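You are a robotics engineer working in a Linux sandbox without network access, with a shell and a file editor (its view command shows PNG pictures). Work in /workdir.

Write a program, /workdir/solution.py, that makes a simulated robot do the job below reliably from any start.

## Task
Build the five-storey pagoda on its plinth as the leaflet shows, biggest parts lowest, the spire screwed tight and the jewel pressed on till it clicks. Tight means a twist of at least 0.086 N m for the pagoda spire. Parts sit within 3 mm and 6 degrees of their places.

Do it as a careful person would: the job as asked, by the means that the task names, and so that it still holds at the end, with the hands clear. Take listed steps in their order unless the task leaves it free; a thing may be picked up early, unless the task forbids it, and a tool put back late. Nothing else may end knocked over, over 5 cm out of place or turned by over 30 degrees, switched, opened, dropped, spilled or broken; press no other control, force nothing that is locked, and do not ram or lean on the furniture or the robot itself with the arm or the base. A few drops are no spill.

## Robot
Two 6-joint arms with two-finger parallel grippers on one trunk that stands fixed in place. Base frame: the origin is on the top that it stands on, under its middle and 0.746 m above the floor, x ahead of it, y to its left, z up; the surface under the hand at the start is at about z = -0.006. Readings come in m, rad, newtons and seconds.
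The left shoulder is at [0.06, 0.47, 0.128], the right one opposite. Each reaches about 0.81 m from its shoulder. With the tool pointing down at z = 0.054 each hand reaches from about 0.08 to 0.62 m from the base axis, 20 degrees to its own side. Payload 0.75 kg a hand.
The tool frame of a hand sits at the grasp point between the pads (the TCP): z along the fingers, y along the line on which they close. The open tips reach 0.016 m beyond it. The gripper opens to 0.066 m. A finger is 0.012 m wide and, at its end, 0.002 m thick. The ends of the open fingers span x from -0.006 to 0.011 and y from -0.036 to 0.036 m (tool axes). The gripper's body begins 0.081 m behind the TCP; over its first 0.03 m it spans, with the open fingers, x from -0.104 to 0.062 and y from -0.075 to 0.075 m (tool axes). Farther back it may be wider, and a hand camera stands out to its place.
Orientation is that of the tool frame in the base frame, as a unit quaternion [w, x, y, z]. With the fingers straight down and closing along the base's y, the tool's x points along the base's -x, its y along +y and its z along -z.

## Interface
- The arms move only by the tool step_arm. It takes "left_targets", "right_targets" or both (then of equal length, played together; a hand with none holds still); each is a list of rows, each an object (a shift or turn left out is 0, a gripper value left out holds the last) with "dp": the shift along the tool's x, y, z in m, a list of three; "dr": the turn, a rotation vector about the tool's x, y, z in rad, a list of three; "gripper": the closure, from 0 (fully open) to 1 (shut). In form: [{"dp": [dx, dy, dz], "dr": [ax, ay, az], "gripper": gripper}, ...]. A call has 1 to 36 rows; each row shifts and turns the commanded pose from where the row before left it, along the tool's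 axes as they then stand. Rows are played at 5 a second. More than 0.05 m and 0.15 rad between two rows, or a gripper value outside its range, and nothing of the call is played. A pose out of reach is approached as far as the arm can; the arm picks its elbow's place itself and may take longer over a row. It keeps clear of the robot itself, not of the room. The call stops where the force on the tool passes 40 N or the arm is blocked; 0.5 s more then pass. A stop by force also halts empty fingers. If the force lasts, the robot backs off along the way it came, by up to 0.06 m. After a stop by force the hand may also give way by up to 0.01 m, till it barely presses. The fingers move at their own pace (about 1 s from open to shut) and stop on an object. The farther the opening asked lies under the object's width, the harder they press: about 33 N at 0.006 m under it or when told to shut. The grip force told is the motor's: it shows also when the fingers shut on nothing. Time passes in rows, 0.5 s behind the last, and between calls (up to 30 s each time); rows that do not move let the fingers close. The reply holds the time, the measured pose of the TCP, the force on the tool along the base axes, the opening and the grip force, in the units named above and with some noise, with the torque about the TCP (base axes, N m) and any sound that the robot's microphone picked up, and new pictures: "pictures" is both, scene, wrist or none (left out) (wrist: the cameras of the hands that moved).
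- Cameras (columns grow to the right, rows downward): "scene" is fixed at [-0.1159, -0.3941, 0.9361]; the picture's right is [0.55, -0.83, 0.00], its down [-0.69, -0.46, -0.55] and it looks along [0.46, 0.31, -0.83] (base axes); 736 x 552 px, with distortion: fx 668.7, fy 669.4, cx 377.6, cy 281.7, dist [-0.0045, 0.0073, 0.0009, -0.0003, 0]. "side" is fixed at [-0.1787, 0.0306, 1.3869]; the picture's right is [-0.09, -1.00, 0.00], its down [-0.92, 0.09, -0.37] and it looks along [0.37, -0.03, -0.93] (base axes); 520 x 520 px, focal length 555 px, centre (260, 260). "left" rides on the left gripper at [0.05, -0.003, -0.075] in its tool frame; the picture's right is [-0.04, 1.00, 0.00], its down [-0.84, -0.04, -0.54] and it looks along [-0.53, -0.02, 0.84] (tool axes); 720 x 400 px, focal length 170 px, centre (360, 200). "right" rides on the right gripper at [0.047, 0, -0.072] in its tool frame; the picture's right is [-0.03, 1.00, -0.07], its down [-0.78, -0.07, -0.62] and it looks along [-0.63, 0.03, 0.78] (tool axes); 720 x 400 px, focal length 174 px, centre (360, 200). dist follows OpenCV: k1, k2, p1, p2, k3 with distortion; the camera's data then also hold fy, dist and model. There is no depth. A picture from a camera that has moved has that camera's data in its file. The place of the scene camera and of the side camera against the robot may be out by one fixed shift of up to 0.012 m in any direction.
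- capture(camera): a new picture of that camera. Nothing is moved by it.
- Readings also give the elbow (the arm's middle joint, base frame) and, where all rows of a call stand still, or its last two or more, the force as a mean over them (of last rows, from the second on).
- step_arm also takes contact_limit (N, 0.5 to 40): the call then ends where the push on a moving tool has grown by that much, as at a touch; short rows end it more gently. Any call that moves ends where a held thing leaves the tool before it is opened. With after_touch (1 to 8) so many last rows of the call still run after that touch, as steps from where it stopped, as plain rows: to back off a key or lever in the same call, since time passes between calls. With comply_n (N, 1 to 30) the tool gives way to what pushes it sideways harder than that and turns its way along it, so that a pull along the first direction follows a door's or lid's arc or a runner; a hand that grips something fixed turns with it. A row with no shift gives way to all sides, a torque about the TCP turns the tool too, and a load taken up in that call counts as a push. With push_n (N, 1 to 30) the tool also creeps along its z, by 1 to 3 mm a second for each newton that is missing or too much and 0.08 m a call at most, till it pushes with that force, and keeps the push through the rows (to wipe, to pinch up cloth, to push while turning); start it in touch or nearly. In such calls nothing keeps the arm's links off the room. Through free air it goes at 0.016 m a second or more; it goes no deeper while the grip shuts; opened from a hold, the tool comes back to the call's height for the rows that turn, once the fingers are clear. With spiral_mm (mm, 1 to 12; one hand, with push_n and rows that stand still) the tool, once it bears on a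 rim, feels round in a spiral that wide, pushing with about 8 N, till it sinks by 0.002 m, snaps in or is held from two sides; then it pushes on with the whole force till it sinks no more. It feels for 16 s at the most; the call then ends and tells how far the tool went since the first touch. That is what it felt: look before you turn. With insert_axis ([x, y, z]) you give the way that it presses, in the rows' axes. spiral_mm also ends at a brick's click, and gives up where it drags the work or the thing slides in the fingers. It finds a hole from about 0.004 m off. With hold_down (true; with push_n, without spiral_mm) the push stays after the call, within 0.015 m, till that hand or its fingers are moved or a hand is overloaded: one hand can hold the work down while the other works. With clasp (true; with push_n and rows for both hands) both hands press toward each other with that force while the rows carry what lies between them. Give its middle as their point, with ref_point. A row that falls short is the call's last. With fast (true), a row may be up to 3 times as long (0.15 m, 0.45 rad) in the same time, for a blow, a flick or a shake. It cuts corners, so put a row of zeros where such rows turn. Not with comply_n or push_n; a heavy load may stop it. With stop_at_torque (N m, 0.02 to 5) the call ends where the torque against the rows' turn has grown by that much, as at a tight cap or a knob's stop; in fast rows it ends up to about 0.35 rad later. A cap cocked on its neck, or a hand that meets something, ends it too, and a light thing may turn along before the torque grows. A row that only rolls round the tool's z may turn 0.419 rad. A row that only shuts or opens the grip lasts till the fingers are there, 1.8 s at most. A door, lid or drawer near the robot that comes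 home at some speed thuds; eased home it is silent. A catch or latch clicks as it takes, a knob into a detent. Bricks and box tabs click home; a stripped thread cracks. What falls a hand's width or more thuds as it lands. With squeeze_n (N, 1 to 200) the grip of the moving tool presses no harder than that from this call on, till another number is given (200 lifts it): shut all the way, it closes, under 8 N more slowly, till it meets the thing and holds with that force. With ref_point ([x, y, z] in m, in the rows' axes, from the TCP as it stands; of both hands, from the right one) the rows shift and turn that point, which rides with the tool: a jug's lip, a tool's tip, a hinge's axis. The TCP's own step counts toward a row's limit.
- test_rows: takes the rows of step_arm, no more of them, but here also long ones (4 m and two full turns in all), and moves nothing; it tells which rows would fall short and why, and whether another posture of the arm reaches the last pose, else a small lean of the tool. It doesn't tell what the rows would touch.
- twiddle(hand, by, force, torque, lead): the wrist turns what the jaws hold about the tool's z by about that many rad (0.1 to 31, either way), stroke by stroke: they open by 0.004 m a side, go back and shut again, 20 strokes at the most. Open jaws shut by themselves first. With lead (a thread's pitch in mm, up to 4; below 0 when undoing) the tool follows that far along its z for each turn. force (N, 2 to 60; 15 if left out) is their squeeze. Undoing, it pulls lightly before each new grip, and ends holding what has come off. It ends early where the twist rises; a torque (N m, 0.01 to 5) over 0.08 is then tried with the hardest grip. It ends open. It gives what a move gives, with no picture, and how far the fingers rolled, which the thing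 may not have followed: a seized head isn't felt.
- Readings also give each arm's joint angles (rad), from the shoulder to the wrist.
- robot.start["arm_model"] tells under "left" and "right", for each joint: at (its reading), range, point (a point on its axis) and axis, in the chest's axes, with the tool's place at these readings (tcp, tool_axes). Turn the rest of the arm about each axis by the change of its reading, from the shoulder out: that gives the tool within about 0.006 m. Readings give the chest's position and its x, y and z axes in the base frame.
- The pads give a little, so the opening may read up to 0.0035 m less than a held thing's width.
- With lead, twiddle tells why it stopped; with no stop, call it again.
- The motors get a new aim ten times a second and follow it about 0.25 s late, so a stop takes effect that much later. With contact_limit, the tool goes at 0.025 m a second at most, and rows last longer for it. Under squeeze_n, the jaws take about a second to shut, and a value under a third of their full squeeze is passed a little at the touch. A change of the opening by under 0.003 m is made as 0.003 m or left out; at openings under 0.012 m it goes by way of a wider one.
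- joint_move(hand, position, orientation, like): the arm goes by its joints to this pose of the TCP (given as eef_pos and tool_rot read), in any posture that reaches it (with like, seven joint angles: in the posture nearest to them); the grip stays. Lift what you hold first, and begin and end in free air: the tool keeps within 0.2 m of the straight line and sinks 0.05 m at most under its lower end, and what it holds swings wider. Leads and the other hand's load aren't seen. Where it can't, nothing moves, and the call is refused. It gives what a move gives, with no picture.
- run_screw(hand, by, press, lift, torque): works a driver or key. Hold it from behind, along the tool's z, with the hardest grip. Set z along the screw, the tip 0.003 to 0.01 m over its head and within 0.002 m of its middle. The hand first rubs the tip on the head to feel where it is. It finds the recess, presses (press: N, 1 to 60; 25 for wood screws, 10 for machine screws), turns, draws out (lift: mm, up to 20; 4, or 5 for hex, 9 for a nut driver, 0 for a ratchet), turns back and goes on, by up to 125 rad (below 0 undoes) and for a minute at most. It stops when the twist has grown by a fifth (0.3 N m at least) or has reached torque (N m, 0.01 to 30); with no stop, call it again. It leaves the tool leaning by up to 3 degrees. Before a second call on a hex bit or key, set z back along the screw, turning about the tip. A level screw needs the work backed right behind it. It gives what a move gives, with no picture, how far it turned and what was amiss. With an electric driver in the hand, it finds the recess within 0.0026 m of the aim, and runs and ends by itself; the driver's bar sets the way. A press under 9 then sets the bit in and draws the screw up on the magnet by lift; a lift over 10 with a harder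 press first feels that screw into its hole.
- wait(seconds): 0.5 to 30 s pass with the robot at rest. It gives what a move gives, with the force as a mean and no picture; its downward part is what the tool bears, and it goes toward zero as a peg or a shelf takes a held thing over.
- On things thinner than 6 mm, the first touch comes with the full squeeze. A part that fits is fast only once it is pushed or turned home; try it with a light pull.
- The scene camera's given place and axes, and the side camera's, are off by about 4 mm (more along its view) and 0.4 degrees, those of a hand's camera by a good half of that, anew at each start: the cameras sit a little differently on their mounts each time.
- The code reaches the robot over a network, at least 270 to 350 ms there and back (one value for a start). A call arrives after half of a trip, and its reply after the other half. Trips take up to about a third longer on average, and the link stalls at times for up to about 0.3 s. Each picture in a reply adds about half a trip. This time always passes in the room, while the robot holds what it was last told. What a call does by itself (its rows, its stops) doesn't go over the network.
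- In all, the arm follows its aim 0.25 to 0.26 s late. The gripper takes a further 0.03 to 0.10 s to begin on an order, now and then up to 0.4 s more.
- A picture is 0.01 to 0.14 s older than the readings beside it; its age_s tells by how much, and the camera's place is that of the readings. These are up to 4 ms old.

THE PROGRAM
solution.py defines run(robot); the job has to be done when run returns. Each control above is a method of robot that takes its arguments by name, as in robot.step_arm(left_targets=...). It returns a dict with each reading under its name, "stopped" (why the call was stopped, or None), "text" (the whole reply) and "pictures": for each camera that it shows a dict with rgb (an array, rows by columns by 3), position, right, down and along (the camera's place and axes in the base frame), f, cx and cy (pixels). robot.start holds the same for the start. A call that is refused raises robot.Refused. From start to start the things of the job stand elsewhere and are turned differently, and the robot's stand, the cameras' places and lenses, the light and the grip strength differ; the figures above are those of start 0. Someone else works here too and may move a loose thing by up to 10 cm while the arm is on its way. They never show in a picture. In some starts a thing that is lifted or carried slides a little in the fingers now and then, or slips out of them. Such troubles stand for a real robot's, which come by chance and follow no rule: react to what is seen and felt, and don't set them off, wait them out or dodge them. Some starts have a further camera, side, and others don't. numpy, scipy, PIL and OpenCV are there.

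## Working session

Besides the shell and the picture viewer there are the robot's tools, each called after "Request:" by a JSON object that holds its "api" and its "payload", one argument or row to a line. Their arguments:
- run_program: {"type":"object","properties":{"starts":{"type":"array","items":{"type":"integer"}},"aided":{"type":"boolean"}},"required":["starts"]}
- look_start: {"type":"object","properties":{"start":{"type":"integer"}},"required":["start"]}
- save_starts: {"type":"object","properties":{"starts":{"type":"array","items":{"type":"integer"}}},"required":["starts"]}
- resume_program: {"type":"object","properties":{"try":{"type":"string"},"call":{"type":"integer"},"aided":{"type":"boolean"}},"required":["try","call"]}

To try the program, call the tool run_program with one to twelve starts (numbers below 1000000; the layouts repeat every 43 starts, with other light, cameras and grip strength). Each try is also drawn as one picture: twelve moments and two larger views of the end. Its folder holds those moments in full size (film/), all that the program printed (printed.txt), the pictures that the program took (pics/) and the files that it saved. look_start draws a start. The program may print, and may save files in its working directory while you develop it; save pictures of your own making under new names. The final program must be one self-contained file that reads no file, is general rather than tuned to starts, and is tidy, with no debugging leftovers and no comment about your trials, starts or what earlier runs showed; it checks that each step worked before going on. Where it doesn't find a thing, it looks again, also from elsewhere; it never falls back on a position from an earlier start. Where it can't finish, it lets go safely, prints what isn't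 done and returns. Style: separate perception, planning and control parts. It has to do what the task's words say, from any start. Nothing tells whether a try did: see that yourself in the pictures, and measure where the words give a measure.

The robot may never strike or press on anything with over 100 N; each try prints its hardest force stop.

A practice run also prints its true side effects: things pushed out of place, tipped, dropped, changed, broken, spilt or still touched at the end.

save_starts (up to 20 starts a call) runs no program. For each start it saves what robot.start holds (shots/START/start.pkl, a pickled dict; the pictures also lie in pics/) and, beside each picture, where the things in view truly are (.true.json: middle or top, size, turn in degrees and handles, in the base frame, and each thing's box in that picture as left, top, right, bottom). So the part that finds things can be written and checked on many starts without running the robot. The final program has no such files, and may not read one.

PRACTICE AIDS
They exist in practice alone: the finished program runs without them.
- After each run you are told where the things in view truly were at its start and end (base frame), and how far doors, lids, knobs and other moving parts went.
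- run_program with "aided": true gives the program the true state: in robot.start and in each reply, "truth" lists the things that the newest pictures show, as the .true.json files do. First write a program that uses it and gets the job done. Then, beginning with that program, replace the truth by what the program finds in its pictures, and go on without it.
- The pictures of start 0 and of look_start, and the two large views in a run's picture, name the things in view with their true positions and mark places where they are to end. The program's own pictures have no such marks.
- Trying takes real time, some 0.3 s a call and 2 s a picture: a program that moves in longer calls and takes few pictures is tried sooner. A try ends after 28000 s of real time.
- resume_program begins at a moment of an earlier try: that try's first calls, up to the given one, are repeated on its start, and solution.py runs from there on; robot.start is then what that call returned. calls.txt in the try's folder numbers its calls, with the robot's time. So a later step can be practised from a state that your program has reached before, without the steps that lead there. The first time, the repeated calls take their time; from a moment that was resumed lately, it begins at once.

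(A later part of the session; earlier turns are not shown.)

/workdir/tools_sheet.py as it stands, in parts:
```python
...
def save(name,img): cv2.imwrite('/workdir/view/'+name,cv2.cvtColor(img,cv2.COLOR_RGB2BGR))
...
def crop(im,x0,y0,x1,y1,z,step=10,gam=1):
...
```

Request:
{"api": "run_program", "payload": {
  "starts": [512,513,514,515,516,517,518,519,520,521,522,545]
}}

```text
start 512: the program ran to its end; ended at 1638 s after 694 calls; force stops 0; side effects: none; picture: runs/062_start512/film.png
truly, at the start (base frame, m): pagoda plinth middle [0.244, 0.046, 0.008], turned -174.0 degrees; biggest pagoda storey middle [0.129, -0.214, 0.025], turned 165.0 degrees; biggest pagoda roof middle [0.266, 0.2, 0.01], turned 83.0 degrees; big pagoda storey middle [0.381, -0.298, 0.025], turned 169.0 degrees; big pagoda roof middle [0.41, 0.192, 0.01], turned -173.0 degrees; medium pagoda storey middle [0.18, -0.142, 0.025], turned 109.0 degrees; medium pagoda roof middle [0.407, 0.326, 0.01], turned -175.0 degrees; small pagoda storey middle [0.274, -0.1, 0.025], turned -47.0 degrees; small pagoda roof middle [0.267, 0.358, 0.01], turned 82.0 degrees; smallest pagoda storey middle [0.272, -0.266, 0.026], turned 111.0 degrees; smallest pagoda roof middle [0.36, -0.136, 0.01], turned -94.0 degrees; pagoda spire middle [0.266, -0.342, 0.006], turned -151.0 degrees; spire jewel middle [0.071, -0.323, 0.0], turned -37.0 degrees; storey board middle [0.286, -0.193, 0.001], turned -101.0 degrees; pagoda leaflet middle [0.576, -0.03, 0.126], turned -100.0 degrees; roof board middle [0.355, 0.274, -0.003], turned -101.0 degrees
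truly, at the end (base frame, m): pagoda plinth middle [0.244, 0.046, 0.008], turned -174.0 degrees; biggest pagoda storey middle [0.244, 0.046, 0.041], turned -175.0 degrees; biggest pagoda roof middle [0.244, 0.046, 0.051], turned 4.0 degrees; big pagoda storey middle [0.244, 0.046, 0.084], turned 4.0 degrees; big pagoda roof middle [0.245, 0.046, 0.09], turned -177.0 degrees; medium pagoda storey middle [0.245, 0.046, 0.123], turned -177.0 degrees; medium pagoda roof middle [0.245, 0.046, 0.129], turned 94.0 degrees; small pagoda storey middle [0.245, 0.046, 0.162], turned 4.0 degrees; small pagoda roof middle [0.245, 0.046, 0.168], turned 3.0 degrees; smallest pagoda storey middle [0.245, 0.046, 0.202], turned -176.0 degrees; smallest pagoda roof middle [0.245, 0.046, 0.206], turned 2.0 degrees; pagoda spire middle [0.245, 0.046, 0.25], turned -134.0 degrees; spire jewel middle [0.245, 0.046, 0.286], turned -160.0 degrees; roof board middle [0.355, 0.274, -0.003], turned -101.0 degrees; storey board middle [0.286, -0.193, 0.001], turned -101.0 degrees
The pagoda is built.

start 513: the program ran to its end; ended at 1452 s after 621 calls; force stops 0; side effects: none; picture: runs/062_start513/film.png
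truly, at the start (base frame, m): pagoda plinth middle [0.357, 0.038, 0.008], turned 117.0 degrees; biggest pagoda storey middle [0.177, -0.19, 0.03], turned -123.0 degrees; biggest pagoda roof middle [0.3, 0.235, 0.011], turned 89.0 degrees; big pagoda storey middle [0.206, -0.344, 0.024], turned -157.0 degrees; big pagoda roof middle [0.463, 0.358, 0.011], turned 5.0 degrees; medium pagoda storey middle [0.217, -0.056, 0.026], turned -123.0 degrees; medium pagoda roof middle [0.445, 0.212, 0.011], turned 4.0 degrees; small pagoda storey middle [0.301, -0.122, 0.026], turned 58.0 degrees; small pagoda roof middle [0.294, 0.371, 0.011], turned 96.0 degrees; smallest pagoda storey middle [0.342, -0.279, 0.028], turned -137.0 degrees; smallest pagoda roof middle [0.404, -0.114, 0.011], turned -117.0 degrees; pagoda spire middle [0.298, -0.322, 0.01], turned 97.0 degrees; spire jewel middle [0.136, -0.302, 0.008], turned -173.0 degrees; storey board middle [0.292, -0.2, 0.001], turned -103.0 degrees; pagoda leaflet middle [0.602, -0.004, 0.126], turned -99.0 degrees; roof board middle [0.394, 0.281, -0.003], turned -103.0 degrees
truly, at the end (base frame, m): pagoda plinth middle [0.357, 0.038, 0.008], turned 117.0 degrees; biggest pagoda storey middle [0.357, 0.038, 0.044], turned -154.0 degrees; biggest pagoda roof middle [0.357, 0.037, 0.054], turned 26.0 degrees; big pagoda storey middle [0.357, 0.038, 0.089], turned 27.0 degrees; big pagoda roof middle [0.357, 0.038, 0.096], turned -62.0 degrees; medium pagoda storey middle [0.357, 0.038, 0.13], turned -152.0 degrees; medium pagoda roof middle [0.357, 0.038, 0.137], turned 28.0 degrees; small pagoda storey middle [0.357, 0.038, 0.172], turned 28.0 degrees; small pagoda roof middle [0.357, 0.038, 0.178], turned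 28.0 degrees; smallest pagoda storey middle [0.357, 0.038, 0.214], turned -62.0 degrees; smallest pagoda roof middle [0.358, 0.038, 0.219], turned -153.0 degrees; pagoda spire middle [0.357, 0.038, 0.265], turned 99.0 degrees; spire jewel middle [0.357, 0.038, 0.304], turned -107.0 degrees; roof board middle [0.394, 0.281, -0.003], turned -103.0 degrees; storey board middle [0.291, -0.2, 0.001], turned -103.0 degrees
The pagoda is built.

start 514: the program ran to its end; ended at 1351 s after 553 calls; force stops 0; side effects: none; picture: runs/062_start514/film.png
truly, at the start (base frame, m): pagoda plinth middle [0.35, -0.022, 0.006], turned -124.0 degrees; biggest pagoda storey middle [0.258, -0.283, 0.027], turned 149.0 degrees; biggest pagoda roof middle [0.325, 0.354, 0.009], turned 47.0 degrees; big pagoda storey middle [0.527, -0.345, 0.023], turned -1.0 degrees; big pagoda roof middle [0.391, 0.155, 0.009], turned -102.0 degrees; medium pagoda storey middle [0.458, -0.347, 0.023], turned 76.0 degrees; medium pagoda roof middle [0.251, 0.127, 0.009], turned 173.0 degrees; small pagoda storey middle [0.333, -0.184, 0.023], turned -121.0 degrees; small pagoda roof middle [0.195, 0.279, 0.009], turned 64.0 degrees; smallest pagoda storey middle [0.331, -0.278, 0.024], turned 63.0 degrees; smallest pagoda roof middle [0.431, -0.201, 0.008], turned -3.0 degrees; pagoda spire middle [0.544, -0.291, 0.003], turned -68.0 degrees; spire jewel middle [0.234, -0.397, -0.002], turned 83.0 degrees; roof board middle [0.303, 0.225, -0.005], turned -83.0 degrees; storey board middle [0.385, -0.273, -0.001], turned -75.0 degrees; pagoda leaflet middle [0.599, 0.039, 0.124], turned -80.0 degrees
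truly, at the end (base frame, m): pagoda plinth middle [0.35, -0.022, 0.006], turned -124.0 degrees; biggest pagoda storey middle [0.35, -0.022, 0.04], turned 146.0 degrees; biggest pagoda roof middle [0.349, -0.022, 0.049], turned 56.0 degrees; big pagoda storey middle [0.349, -0.022, 0.083], turned 56.0 degrees; big pagoda roof middle [0.349, -0.022, 0.089], turned -124.0 degrees; medium pagoda storey middle [0.349, -0.022, 0.122], turned -124.0 degrees; medium pagoda roof middle [0.349, -0.022, 0.128], turned -126.0 degrees; small pagoda storey middle [0.35, -0.022, 0.161], turned -124.0 degrees; small pagoda roof middle [0.35, -0.022, 0.167], turned -33.0 degrees; smallest pagoda storey middle [0.349, -0.022, 0.202], turned 56.0 degrees; smallest pagoda roof middle [0.349, -0.022, 0.206], turned 55.0 degrees; pagoda spire middle [0.349, -0.022, 0.25], turned 79.0 degrees; spire jewel middle [0.349, -0.022, 0.287], turned -89.0 degrees; storey board middle [0.385, -0.273, -0.001], turned -75.0 degrees; roof board middle [0.303, 0.225, -0.005], turned -83.0 degrees
Trying to put the small roof on: the small roof slipped out of the fingers.
The pagoda is built.

start 515: the program ran to its end; ended at 1520 s after 656 calls; force stops 0; side effects: none; picture: runs/062_start515/film.png
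truly, at the start (base frame, m): pagoda plinth middle [0.24, 0.093, 0.011], turned 74.0 degrees; biggest pagoda storey middle [0.417, -0.197, 0.032], turned 96.0 degrees; biggest pagoda roof middle [0.427, 0.378, 0.013], turned -21.0 degrees; big pagoda storey middle [0.202, -0.184, 0.028], turned 67.0 degrees; big pagoda roof middle [0.25, 0.269, 0.013], turned -24.0 degrees; medium pagoda storey middle [0.209, -0.088, 0.028], turned 90.0 degrees; medium pagoda roof middle [0.371, 0.215, 0.013], turned 61.0 degrees; small pagoda storey middle [0.307, -0.05, 0.028], turned 66.0 degrees; small pagoda roof middle [0.278, 0.435, 0.013], turned -83.0 degrees; smallest pagoda storey middle [0.283, -0.146, 0.03], turned 8.0 degrees; smallest pagoda roof middle [0.39, -0.073, 0.013], turned 90.0 degrees; pagoda spire middle [0.387, -0.263, 0.012], turned 116.0 degrees; spire jewel middle [0.137, -0.266, 0.003], turned 0.0 degrees; storey board middle [0.312, -0.161, 0.004], turned -93.0 degrees; pagoda leaflet middle [0.59, 0.076, 0.128], turned -94.0 degrees; roof board middle [0.348, 0.319, 0.0], turned -112.0 degrees
truly, at the end (base frame, m): pagoda plinth middle [0.24, 0.093, 0.011], turned 74.0 degrees; biggest pagoda storey middle [0.24, 0.093, 0.046], turned 163.0 degrees; biggest pagoda roof middle [0.24, 0.093, 0.056], turned -17.0 degrees; big pagoda storey middle [0.24, 0.093, 0.091], turned 73.0 degrees; big pagoda roof middle [0.24, 0.092, 0.097], turned -108.0 degrees; medium pagoda storey middle [0.24, 0.092, 0.131], turned 72.0 degrees; medium pagoda roof middle [0.241, 0.092, 0.138], turned -18.0 degrees; small pagoda storey middle [0.241, 0.092, 0.172], turned -17.0 degrees; small pagoda roof middle [0.241, 0.093, 0.178], turned 162.0 degrees; smallest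 pagoda storey middle [0.241, 0.092, 0.214], turned 72.0 degrees; smallest pagoda roof middle [0.241, 0.092, 0.219], turned 72.0 degrees; pagoda spire middle [0.241, 0.092, 0.265], turned 15.0 degrees; spire jewel middle [0.241, 0.092, 0.303], turned -121.0 degrees; roof board middle [0.348, 0.319, 0.0], turned -112.0 degrees; storey board middle [0.312, -0.161, 0.004], turned -93.0 degrees
Trying to put the biggest roof on: the biggest roof slipped out of the fingers.
Trying to put the big roof on: the big roof is not where it was.
Trying to put the big roof on: the big roof is not where it was.
The pagoda is built.

start 516: the program ran to its end; ended at 1537 s after 643 calls; force stops 0; side effects: none; picture: runs/062_start516/film.png
truly, at the start (base frame, m): pagoda plinth middle [0.313, -0.065, 0.008], turned -89.0 degrees; biggest pagoda storey middle [0.258, -0.268, 0.028], turned -180.0 degrees; biggest pagoda roof middle [0.491, 0.251, 0.011], turned -149.0 degrees; big pagoda storey middle [0.357, -0.465, 0.022], turned -5.0 degrees; big pagoda roof middle [0.453, 0.077, 0.011], turned 79.0 degrees; medium pagoda storey middle [0.229, -0.181, 0.025], turned -161.0 degrees; medium pagoda roof middle [0.328, 0.123, 0.011], turned 92.0 degrees; small pagoda storey middle [0.302, -0.363, 0.025], turned -31.0 degrees; small pagoda roof middle [0.342, 0.278, 0.011], turned -4.0 degrees; smallest pagoda storey middle [0.322, -0.23, 0.026], turned -98.0 degrees; smallest pagoda roof middle [0.398, -0.247, 0.01], turned 67.0 degrees; pagoda spire middle [0.41, -0.352, 0.009], turned -177.0 degrees; spire jewel middle [0.208, -0.38, 0.01], turned 172.0 degrees; storey board middle [0.319, -0.31, 0.001], turned -99.0 degrees; roof board middle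 [0.404, 0.175, -0.002], turned -103.0 degrees
truly, at the end (base frame, m): pagoda plinth middle [0.313, -0.065, 0.008], turned -89.0 degrees; biggest pagoda storey middle [0.313, -0.065, 0.041], turned -89.0 degrees; biggest pagoda roof middle [0.313, -0.065, 0.051], turned -179.0 degrees; big pagoda storey middle [0.313, -0.065, 0.084], turned 91.0 degrees; big pagoda roof middle [0.313, -0.064, 0.09], turned 1.0 degrees; medium pagoda storey middle [0.313, -0.064, 0.123], turned -89.0 degrees; medium pagoda roof middle [0.313, -0.064, 0.129], turned -1.0 degrees; small pagoda storey middle [0.313, -0.064, 0.162], turned 1.0 degrees; small pagoda roof middle [0.313, -0.064, 0.168], turned 0.0 degrees; smallest pagoda storey middle [0.313, -0.065, 0.202], turned 1.0 degrees; smallest pagoda roof middle [0.313, -0.065, 0.207], turned 91.0 degrees; pagoda spire middle [0.313, -0.065, 0.25], turned -72.0 degrees; spire jewel middle [0.313, -0.065, 0.286], turned -20.0 degrees; storey board middle [0.319, -0.31, 0.001], turned -99.0 degrees; roof board middle [0.404, 0.175, -0.002], turned -103.0 degrees
The pagoda is built.

start 517: the program ran to its end; ended at 1426 s after 555 calls; force stops 0; side effects: none; picture: runs/062_start517/film.png
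truly, at the start (base frame, m): pagoda plinth middle [0.317, 0.02, 0.012], turned 87.0 degrees; biggest pagoda storey middle [0.223, -0.207, 0.032], turned -62.0 degrees; biggest pagoda roof middle [0.399, 0.385, 0.015], turned -51.0 degrees; big pagoda storey middle [0.453, -0.253, 0.029], turned 26.0 degrees; big pagoda roof middle [0.276, 0.2, 0.015], turned 92.0 degrees; medium pagoda storey middle [0.258, -0.126, 0.029], turned -87.0 degrees; medium pagoda roof middle [0.411, 0.199, 0.015], turned 166.0 degrees; small pagoda storey middle [0.341, -0.294, 0.029], turned 42.0 degrees; small pagoda roof middle [0.183, 0.353, 0.013], turned 30.0 degrees; smallest pagoda storey middle [0.288, -0.316, 0.03], turned 75.0 degrees; smallest pagoda roof middle [0.391, -0.147, 0.014], turned 20.0 degrees; pagoda spire middle [0.355, -0.365, 0.006], turned -77.0 degrees; spire jewel middle [0.219, -0.37, 0.004], turned 94.0 degrees; pagoda leaflet middle [0.599, 0.014, 0.13], turned -90.0 degrees; roof board middle [0.341, 0.283, 0.002], turned -91.0 degrees; storey board middle [0.334, -0.208, 0.005], turned -91.0 degrees
truly, at the end (base frame, m): pagoda plinth middle [0.317, 0.02, 0.012], turned 87.0 degrees; biggest pagoda storey middle [0.317, 0.02, 0.046], turned -3.0 degrees; biggest pagoda roof middle [0.318, 0.02, 0.055], turned -93.0 degrees; big pagoda storey middle [0.318, 0.02, 0.088], turned 87.0 degrees; big pagoda roof middle [0.318, 0.02, 0.094], turned -3.0 degrees; medium pagoda storey middle [0.318, 0.021, 0.127], turned -93.0 degrees; medium pagoda roof middle [0.318, 0.021, 0.133], turned 87.0 degrees; small pagoda storey middle [0.318, 0.021, 0.166], turned 87.0 degrees; small pagoda roof middle [0.318, 0.021, 0.172], turned -3.0 degrees; smallest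 pagoda storey middle [0.318, 0.021, 0.207], turned 178.0 degrees; smallest pagoda roof middle [0.318, 0.021, 0.211], turned -2.0 degrees; pagoda spire middle [0.355, -0.052, 0.006], turned 81.0 degrees; spire jewel middle [0.219, -0.37, 0.004], turned 94.0 degrees; roof board middle [0.341, 0.283, 0.002], turned -91.0 degrees; storey board middle [0.334, -0.208, 0.005], turned -91.0 degrees
Trying to put the small roof on: the small roof slipped out of the fingers.
Trying to put the spire on: the spire slipped out of the fingers.
Trying to put the spire on: the fingers can't get at the spire.
Trying to put the spire on: the fingers can't get at the spire.
Trying to put the spire on: the fingers can't get at the spire.
Trying to put the spire on: the fingers can't get at the spire.
Trying to put the spire on: the fingers can't get at the spire.
Trying to put the spire on: the fingers can't get at the spire.
Trying to put the spire on: the fingers can't get at the spire.
Trying to put the spire on: the fingers can't get at the spire.
Not done: put the spire on; screw the spire tight; square the storeys up; put the jewel on; press the jewel till it clicks; inspect the pagoda.

start 518: the program ran to its end; ended at 1553 s after 674 calls; force stops 0; side effects: none; picture: runs/062_start518/film.png
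truly, at the start (base frame, m): pagoda plinth middle [0.194, 0.084, 0.005], turned 147.0 degrees; biggest pagoda storey middle [0.123, -0.126, 0.026], turned 92.0 degrees; biggest pagoda roof middle [0.401, 0.386, 0.007], turned -78.0 degrees; big pagoda storey middle [0.309, -0.217, 0.022], turned 112.0 degrees; big pagoda roof middle [0.249, 0.27, 0.007], turned 163.0 degrees; medium pagoda storey middle [0.121, -0.055, 0.022], turned -107.0 degrees; medium pagoda roof middle [0.366, 0.218, 0.007], turned -16.0 degrees; small pagoda storey middle [0.237, -0.186, 0.022], turned 82.0 degrees; small pagoda roof middle [0.266, -0.106, 0.007], turned 67.0 degrees; smallest pagoda storey middle [0.143, -0.217, 0.023], turned 105.0 degrees; smallest pagoda roof middle [0.269, 0.414, 0.007], turned -170.0 degrees; pagoda spire middle [0.129, -0.283, 0.007], turned -10.0 degrees; spire jewel middle [0.057, -0.265, 0.005], turned -31.0 degrees; pagoda leaflet middle [0.519, 0.002, 0.123], turned -99.0 degrees; roof board middle [0.321, 0.328, -0.006], turned -100.0 degrees; storey board middle [0.197, -0.165, -0.002], turned -105.0 degrees
truly, at the end (base frame, m): pagoda plinth middle [0.194, 0.084, 0.005], turned 147.0 degrees; biggest pagoda storey middle [0.194, 0.084, 0.039], turned 56.0 degrees; biggest pagoda roof middle [0.194, 0.084, 0.049], turned -124.0 degrees; big pagoda storey middle [0.194, 0.084, 0.083], turned 146.0 degrees; big pagoda roof middle [0.194, 0.084, 0.089], turned 146.0 degrees; medium pagoda storey middle [0.194, 0.084, 0.122], turned -33.0 degrees; medium pagoda roof middle [0.194, 0.084, 0.128], turned -36.0 degrees; small pagoda storey middle [0.194, 0.084, 0.162], turned 57.0 degrees; small pagoda roof middle [0.194, 0.084, 0.168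], turned 146.0 degrees; smallest pagoda storey middle [0.194, 0.084, 0.203], turned -34.0 degrees; smallest pagoda roof middle [0.194, 0.084, 0.208], turned 146.0 degrees; pagoda spire middle [0.194, 0.084, 0.252], turned 70.0 degrees; spire jewel middle [0.194, 0.084, 0.289], turned -168.0 degrees; roof board middle [0.321, 0.328, -0.006], turned -100.0 degrees; storey board middle [0.197, -0.165, -0.002], turned -105.0 degrees
Trying to put the jewel on: the jewel slipped out of the fingers.
The pagoda is built.

start 519: the program ran to its end; ended at 1325 s after 539 calls; force stops 0; side effects: none; picture: runs/062_start519/film.png
truly, at the start (base frame, m): pagoda plinth middle [0.239, 0.046, 0.014], turned 8.0 degrees; biggest pagoda storey middle [0.351, -0.27, 0.035], turned -166.0 degrees; biggest pagoda roof middle [0.457, 0.355, 0.016], turned -79.0 degrees; big pagoda storey middle [0.425, -0.353, 0.031], turned 46.0 degrees; big pagoda roof middle [0.278, 0.202, 0.016], turned 85.0 degrees; medium pagoda storey middle [0.18, -0.103, 0.027], turned 87.0 degrees; medium pagoda roof middle [0.413, 0.191, 0.016], turned -8.0 degrees; small pagoda storey middle [0.243, -0.312, 0.031], turned -39.0 degrees; small pagoda roof middle [0.269, 0.362, 0.016], turned 48.0 degrees; smallest pagoda storey middle [0.296, -0.153, 0.033], turned 112.0 degrees; smallest pagoda roof middle [0.4, -0.169, 0.016], turned -105.0 degrees; pagoda spire middle [0.37, -0.377, 0.015], turned -172.0 degrees; spire jewel middle [0.153, -0.322, 0.006], turned 86.0 degrees; storey board middle [0.325, -0.238, 0.007], turned -92.0 degrees; pagoda leaflet middle [0.598, -0.005, 0.132], turned -92.0 degrees; roof board middle [0.354, 0.273, 0.003], turned -97.0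 degrees
truly, at the end (base frame, m): pagoda plinth middle [0.239, 0.046, 0.014], turned 8.0 degrees; biggest pagoda storey middle [0.238, 0.046, 0.048], turned -82.0 degrees; biggest pagoda roof middle [0.238, 0.046, 0.058], turned -173.0 degrees; big pagoda storey middle [0.238, 0.046, 0.091], turned 97.0 degrees; big pagoda roof middle [0.238, 0.046, 0.098], turned 8.0 degrees; medium pagoda storey middle [0.238, 0.046, 0.131], turned 98.0 degrees; medium pagoda roof middle [0.238, 0.046, 0.137], turned 6.0 degrees; small pagoda storey middle [0.239, 0.046, 0.171], turned 8.0 degrees; small pagoda roof middle [0.239, 0.046, 0.177], turned 6.0 degrees; smallest pagoda storey middle [0.239, 0.046, 0.212], turned 97.0 degrees; smallest pagoda roof middle [0.239, 0.046, 0.216], turned 6.0 degrees; pagoda spire middle [0.239, 0.046, 0.261], turned 74.0 degrees; spire jewel middle [0.239, 0.046, 0.298], turned -66.0 degrees; roof board middle [0.354, 0.273, 0.003], turned -97.0 degrees; storey board middle [0.325, -0.238, 0.007], turned -92.0 degrees
The pagoda is built.

start 520: the program ran to its end; ended at 1762 s after 797 calls; force stops 0; side effects: none; picture: runs/062_start520/film.png
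truly, at the start (base frame, m): pagoda plinth middle [0.315, -0.093, 0.012], turned -99.0 degrees; biggest pagoda storey middle [0.184, -0.357, 0.031], turned -11.0 degrees; biggest pagoda roof middle [0.37, 0.269, 0.014], turned 152.0 degrees; big pagoda storey middle [0.451, -0.362, 0.029], turned 85.0 degrees; big pagoda roof middle [0.418, 0.092, 0.014], turned 94.0 degrees; medium pagoda storey middle [0.375, -0.337, 0.029], turned -66.0 degrees; medium pagoda roof middle [0.287, 0.09, 0.014], turned 90.0 degrees; small pagoda storey middle [0.297, -0.214, 0.029], turned -30.0 degrees; small pagoda roof middle [0.148, 0.237, 0.006], turned -163.0 degrees; smallest pagoda storey middle [0.205, -0.266, 0.03], turned -165.0 degrees; smallest pagoda roof middle [0.397, -0.239, 0.014], turned -93.0 degrees; pagoda spire middle [0.36, -0.453, 0.013], turned -11.0 degrees; spire jewel middle [0.202, -0.449, 0.011], turned 151.0 degrees; storey board middle [0.329, -0.326, 0.005], turned -94.0 degrees; roof board middle [0.35, 0.17, 0.001], turned -88.0 degrees
truly, at the end (base frame, m): pagoda plinth middle [0.315, -0.093, 0.012], turned -99.0 degrees; biggest pagoda storey middle [0.315, -0.093, 0.046], turned -10.0 degrees; biggest pagoda roof middle [0.316, -0.093, 0.056], turned 170.0 degrees; big pagoda storey middle [0.315, -0.093, 0.09], turned 171.0 degrees; big pagoda roof middle [0.315, -0.093, 0.096], turned 83.0 degrees; medium pagoda storey middle [0.315, -0.093, 0.13], turned -7.0 degrees; medium pagoda roof middle [0.315, -0.093, 0.136], turned 81.0 degrees; small pagoda storey middle [0.315, -0.093, 0.17], turned -97.0 degrees; small pagoda roof middle [0.315, -0.093, 0.176], turned -98.0 degrees; smallest pagoda storey middle [0.315, -0.093, 0.212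], turned -97.0 degrees; smallest pagoda roof middle [0.315, -0.093, 0.216], turned 81.0 degrees; pagoda spire middle [0.315, -0.093, 0.261], turned -70.0 degrees; spire jewel middle [0.315, -0.093, 0.298], turned -164.0 degrees; storey board middle [0.326, -0.328, 0.005], turned -93.0 degrees; roof board middle [0.35, 0.17, 0.001], turned -88.0 degrees
Trying to put the jewel on: the fingers didn't get down to the jewel.
The pagoda is built.

start 521: the program ran to its end; ended at 1553 s after 650 calls; force stops 0; side effects: none; picture: runs/062_start521/film.png
truly, at the start (base frame, m): pagoda plinth middle [0.281, -0.029, 0.013], turned -118.0 degrees; biggest pagoda storey middle [0.166, -0.261, 0.034], turned 46.0 degrees; biggest pagoda roof middle [0.481, 0.274, 0.016], turned -156.0 degrees; big pagoda storey middle [0.395, -0.319, 0.03], turned -153.0 degrees; big pagoda roof middle [0.278, 0.167, 0.016], turned -14.0 degrees; medium pagoda storey middle [0.149, -0.177, 0.023], turned 81.0 degrees; medium pagoda roof middle [0.401, 0.111, 0.016], turned -106.0 degrees; small pagoda storey middle [0.22, -0.342, 0.03], turned 89.0 degrees; small pagoda roof middle [0.245, 0.322, 0.014], turned -88.0 degrees; smallest pagoda storey middle [0.299, -0.309, 0.032], turned -94.0 degrees; smallest pagoda roof middle [0.251, -0.197, 0.016], turned -101.0 degrees; pagoda spire middle [0.426, -0.411, 0.007], turned 169.0 degrees; spire jewel middle [0.107, -0.36, 0.005], turned -126.0 degrees; storey board middle [0.284, -0.274, 0.006], turned -107.0 degrees; roof board middle [0.368, 0.217, 0.002], turned -109.0 degrees; pagoda leaflet middle [0.595, -0.106, 0.131], turned -103.0 degrees
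truly, at the end (base frame, m): pagoda plinth middle [0.281, -0.029, 0.013], turned -118.0 degrees; biggest pagoda storey middle [0.281, -0.029, 0.048], turned 61.0 degrees; biggest pagoda roof middle [0.281, -0.029, 0.058], turned -120.0 degrees; big pagoda storey middle [0.281, -0.029, 0.092], turned -29.0 degrees; big pagoda roof middle [0.281, -0.029, 0.098], turned -27.0 degrees; medium pagoda storey middle [0.281, -0.029, 0.132], turned 63.0 degrees; medium pagoda roof middle [0.281, -0.029, 0.139], turned -118.0 degrees; small pagoda storey middle [0.28, -0.029, 0.173], turned 152.0 degrees; small pagoda roof middle [0.28, -0.03, 0.179], turned 152.0 degrees; smallest pagoda storey middle [0.28, -0.029, 0.215], turned -28.0 degrees; smallest pagoda roof middle [0.28, -0.029, 0.219], turned -28.0 degrees; pagoda spire middle [0.28, -0.029, 0.264], turned -8.0 degrees; spire jewel middle [0.28, -0.029, 0.302], turned 29.0 degrees; storey board middle [0.284, -0.274, 0.006], turned -107.0 degrees; roof board middle [0.368, 0.217, 0.002], turned -109.0 degrees
Trying to put the jewel on: the fingers didn't get down to the jewel.
The pagoda is built.

start 522: the program ran to its end; ended at 1568 s after 646 calls; force stops 0; side effects: none; picture: runs/062_start522/film.png
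truly, at the start (base frame, m): pagoda plinth middle [0.345, -0.055, 0.009], turned -87.0 degrees; biggest pagoda storey middle [0.251, -0.309, 0.029], turned -11.0 degrees; biggest pagoda roof middle [0.327, 0.297, 0.011], turned -52.0 degrees; big pagoda storey middle [0.477, -0.328, 0.026], turned 5.0 degrees; big pagoda roof middle [0.246, 0.118, 0.011], turned 95.0 degrees; medium pagoda storey middle [0.298, -0.214, 0.026], turned 85.0 degrees; medium pagoda roof middle [0.386, 0.098, 0.011], turned 101.0 degrees; small pagoda storey middle [0.356, -0.273, 0.026], turned -83.0 degrees; small pagoda roof middle [0.161, 0.244, 0.009], turned 14.0 degrees; smallest pagoda storey middle [0.328, -0.329, 0.027], turned 99.0 degrees; smallest pagoda roof middle [0.433, -0.243, 0.011], turned -5.0 degrees; pagoda spire middle [0.334, -0.427, 0.01], turned 127.0 degrees; spire jewel middle [0.27, -0.434, 0.011], turned 89.0 degrees; storey board middle [0.368, -0.314, 0.002], turned -88.0 degrees; roof board middle [0.312, 0.194, -0.002], turned -92.0 degrees
truly, at the end (base frame, m): pagoda plinth middle [0.345, -0.055, 0.009], turned -87.0 degrees; biggest pagoda storey middle [0.345, -0.055, 0.043], turned 3.0 degrees; biggest pagoda roof middle [0.345, -0.056, 0.053], turned -87.0 degrees; big pagoda storey middle [0.345, -0.056, 0.086], turned 4.0 degrees; big pagoda roof middle [0.345, -0.056, 0.092], turned 95.0 degrees; medium pagoda storey middle [0.345, -0.056, 0.125], turned -175.0 degrees; medium pagoda roof middle [0.345, -0.056, 0.132], turned 93.0 degrees; small pagoda storey middle [0.345, -0.056, 0.165], turned 6.0 degrees; small pagoda roof middle [0.345, -0.056, 0.171], turned 94.0 degrees; smallest pagoda storey middle [0.345, -0.056, 0.206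], turned -174.0 degrees; smallest pagoda roof middle [0.345, -0.056, 0.211], turned 95.0 degrees; pagoda spire middle [0.345, -0.056, 0.255], turned 92.0 degrees; spire jewel middle [0.345, -0.056, 0.292], turned -176.0 degrees; storey board middle [0.367, -0.314, 0.002], turned -88.0 degrees; roof board middle [0.312, 0.194, -0.002], turned -92.0 degrees
Trying to put the jewel on: the jewel slipped out of the fingers.
The pagoda is built.

start 545: the program ran to its end; ended at 1638 s after 702 calls; force stops 0; side effects: none; picture: runs/062_start545/film.png
truly, at the start (base frame, m): pagoda plinth middle [0.339, -0.002, 0.015], turned -163.0 degrees; biggest pagoda storey middle [0.315, -0.346, 0.036], turned -130.0 degrees; biggest pagoda roof middle [0.258, 0.181, 0.018], turned 82.0 degrees; big pagoda storey middle [0.154, -0.204, 0.032], turned 86.0 degrees; big pagoda roof middle [0.395, 0.31, 0.018], turned -64.0 degrees; medium pagoda storey middle [0.203, -0.144, 0.032], turned 140.0 degrees; medium pagoda roof middle [0.386, 0.15, 0.018], turned 175.0 degrees; small pagoda storey middle [0.288, -0.144, 0.032], turned 146.0 degrees; small pagoda roof middle [0.173, 0.345, 0.014], turned -112.0 degrees; smallest pagoda storey middle [0.256, -0.229, 0.034], turned -162.0 degrees; smallest pagoda roof middle [0.377, -0.168, 0.017], turned 79.0 degrees; pagoda spire middle [0.189, -0.338, 0.016], turned 145.0 degrees; spire jewel middle [0.125, -0.36, 0.006], turned -133.0 degrees; pagoda leaflet middle [0.575, -0.03, 0.132], turned -99.0 degrees; roof board middle [0.337, 0.247, 0.004], turned -98.0 degrees; storey board middle [0.259, -0.243, 0.007], turned -105.0 degrees
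truly, at the end (base frame, m): pagoda plinth middle [0.339, -0.002, 0.015], turned -163.0 degrees; biggest pagoda storey middle [0.339, -0.002, 0.05], turned -164.0 degrees; biggest pagoda roof middle [0.34, -0.002, 0.06], turned 16.0 degrees; big pagoda storey middle [0.339, -0.002, 0.094], turned -74.0 degrees; big pagoda roof middle [0.339, -0.002, 0.101], turned -75.0 degrees; medium pagoda storey middle [0.339, -0.002, 0.135], turned 107.0 degrees; medium pagoda roof middle [0.339, -0.002, 0.141], turned -164.0 degrees; small pagoda storey middle [0.339, -0.002, 0.176], turned 107.0 degrees; small pagoda roof middle [0.34, -0.002, 0.182], turned 17.0 degrees; smallest pagoda storey middle [0.34, -0.002, 0.218], turned 107.0 degrees; smallest pagoda roof middle [0.34, -0.002, 0.223], turned 16.0 degrees; pagoda spire middle [0.34, -0.002, 0.269], turned -159.0 degrees; spire jewel middle [0.34, -0.002, 0.307], turned -150.0 degrees; storey board middle [0.259, -0.243, 0.007], turned -105.0 degrees; roof board middle [0.337, 0.247, 0.004], turned -98.0 degrees
Trying to put the medium roof on: the medium roof slipped out of the fingers.
Trying to put the small roof on: the small roof slipped out of the fingers.
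The pagoda is built.
```

```bash
cd /workdir && cp solution.py dev/final_062.py && cp -r src dev/src_062; python3 - <<'E'
from PIL import Image, ImageDraw
import glob,os
fs=sorted(glob.glob('/workdir/runs/062_start517/pics/*.png'))[-12:]
W=Image.new('RGB',(360*4,220*3))
for i,f in enumerate(fs):
    im=Image.open(f).convert('RGB').crop((180,0,540,220)); ImageDraw.Draw(im).text((3,3),os.path.basename(f),fill=(255,255,0)); W.paste(im,(i%4*360,i//4*220))
W.save('/workdir/view/s517.png')
E
```

```text
(no output)
```

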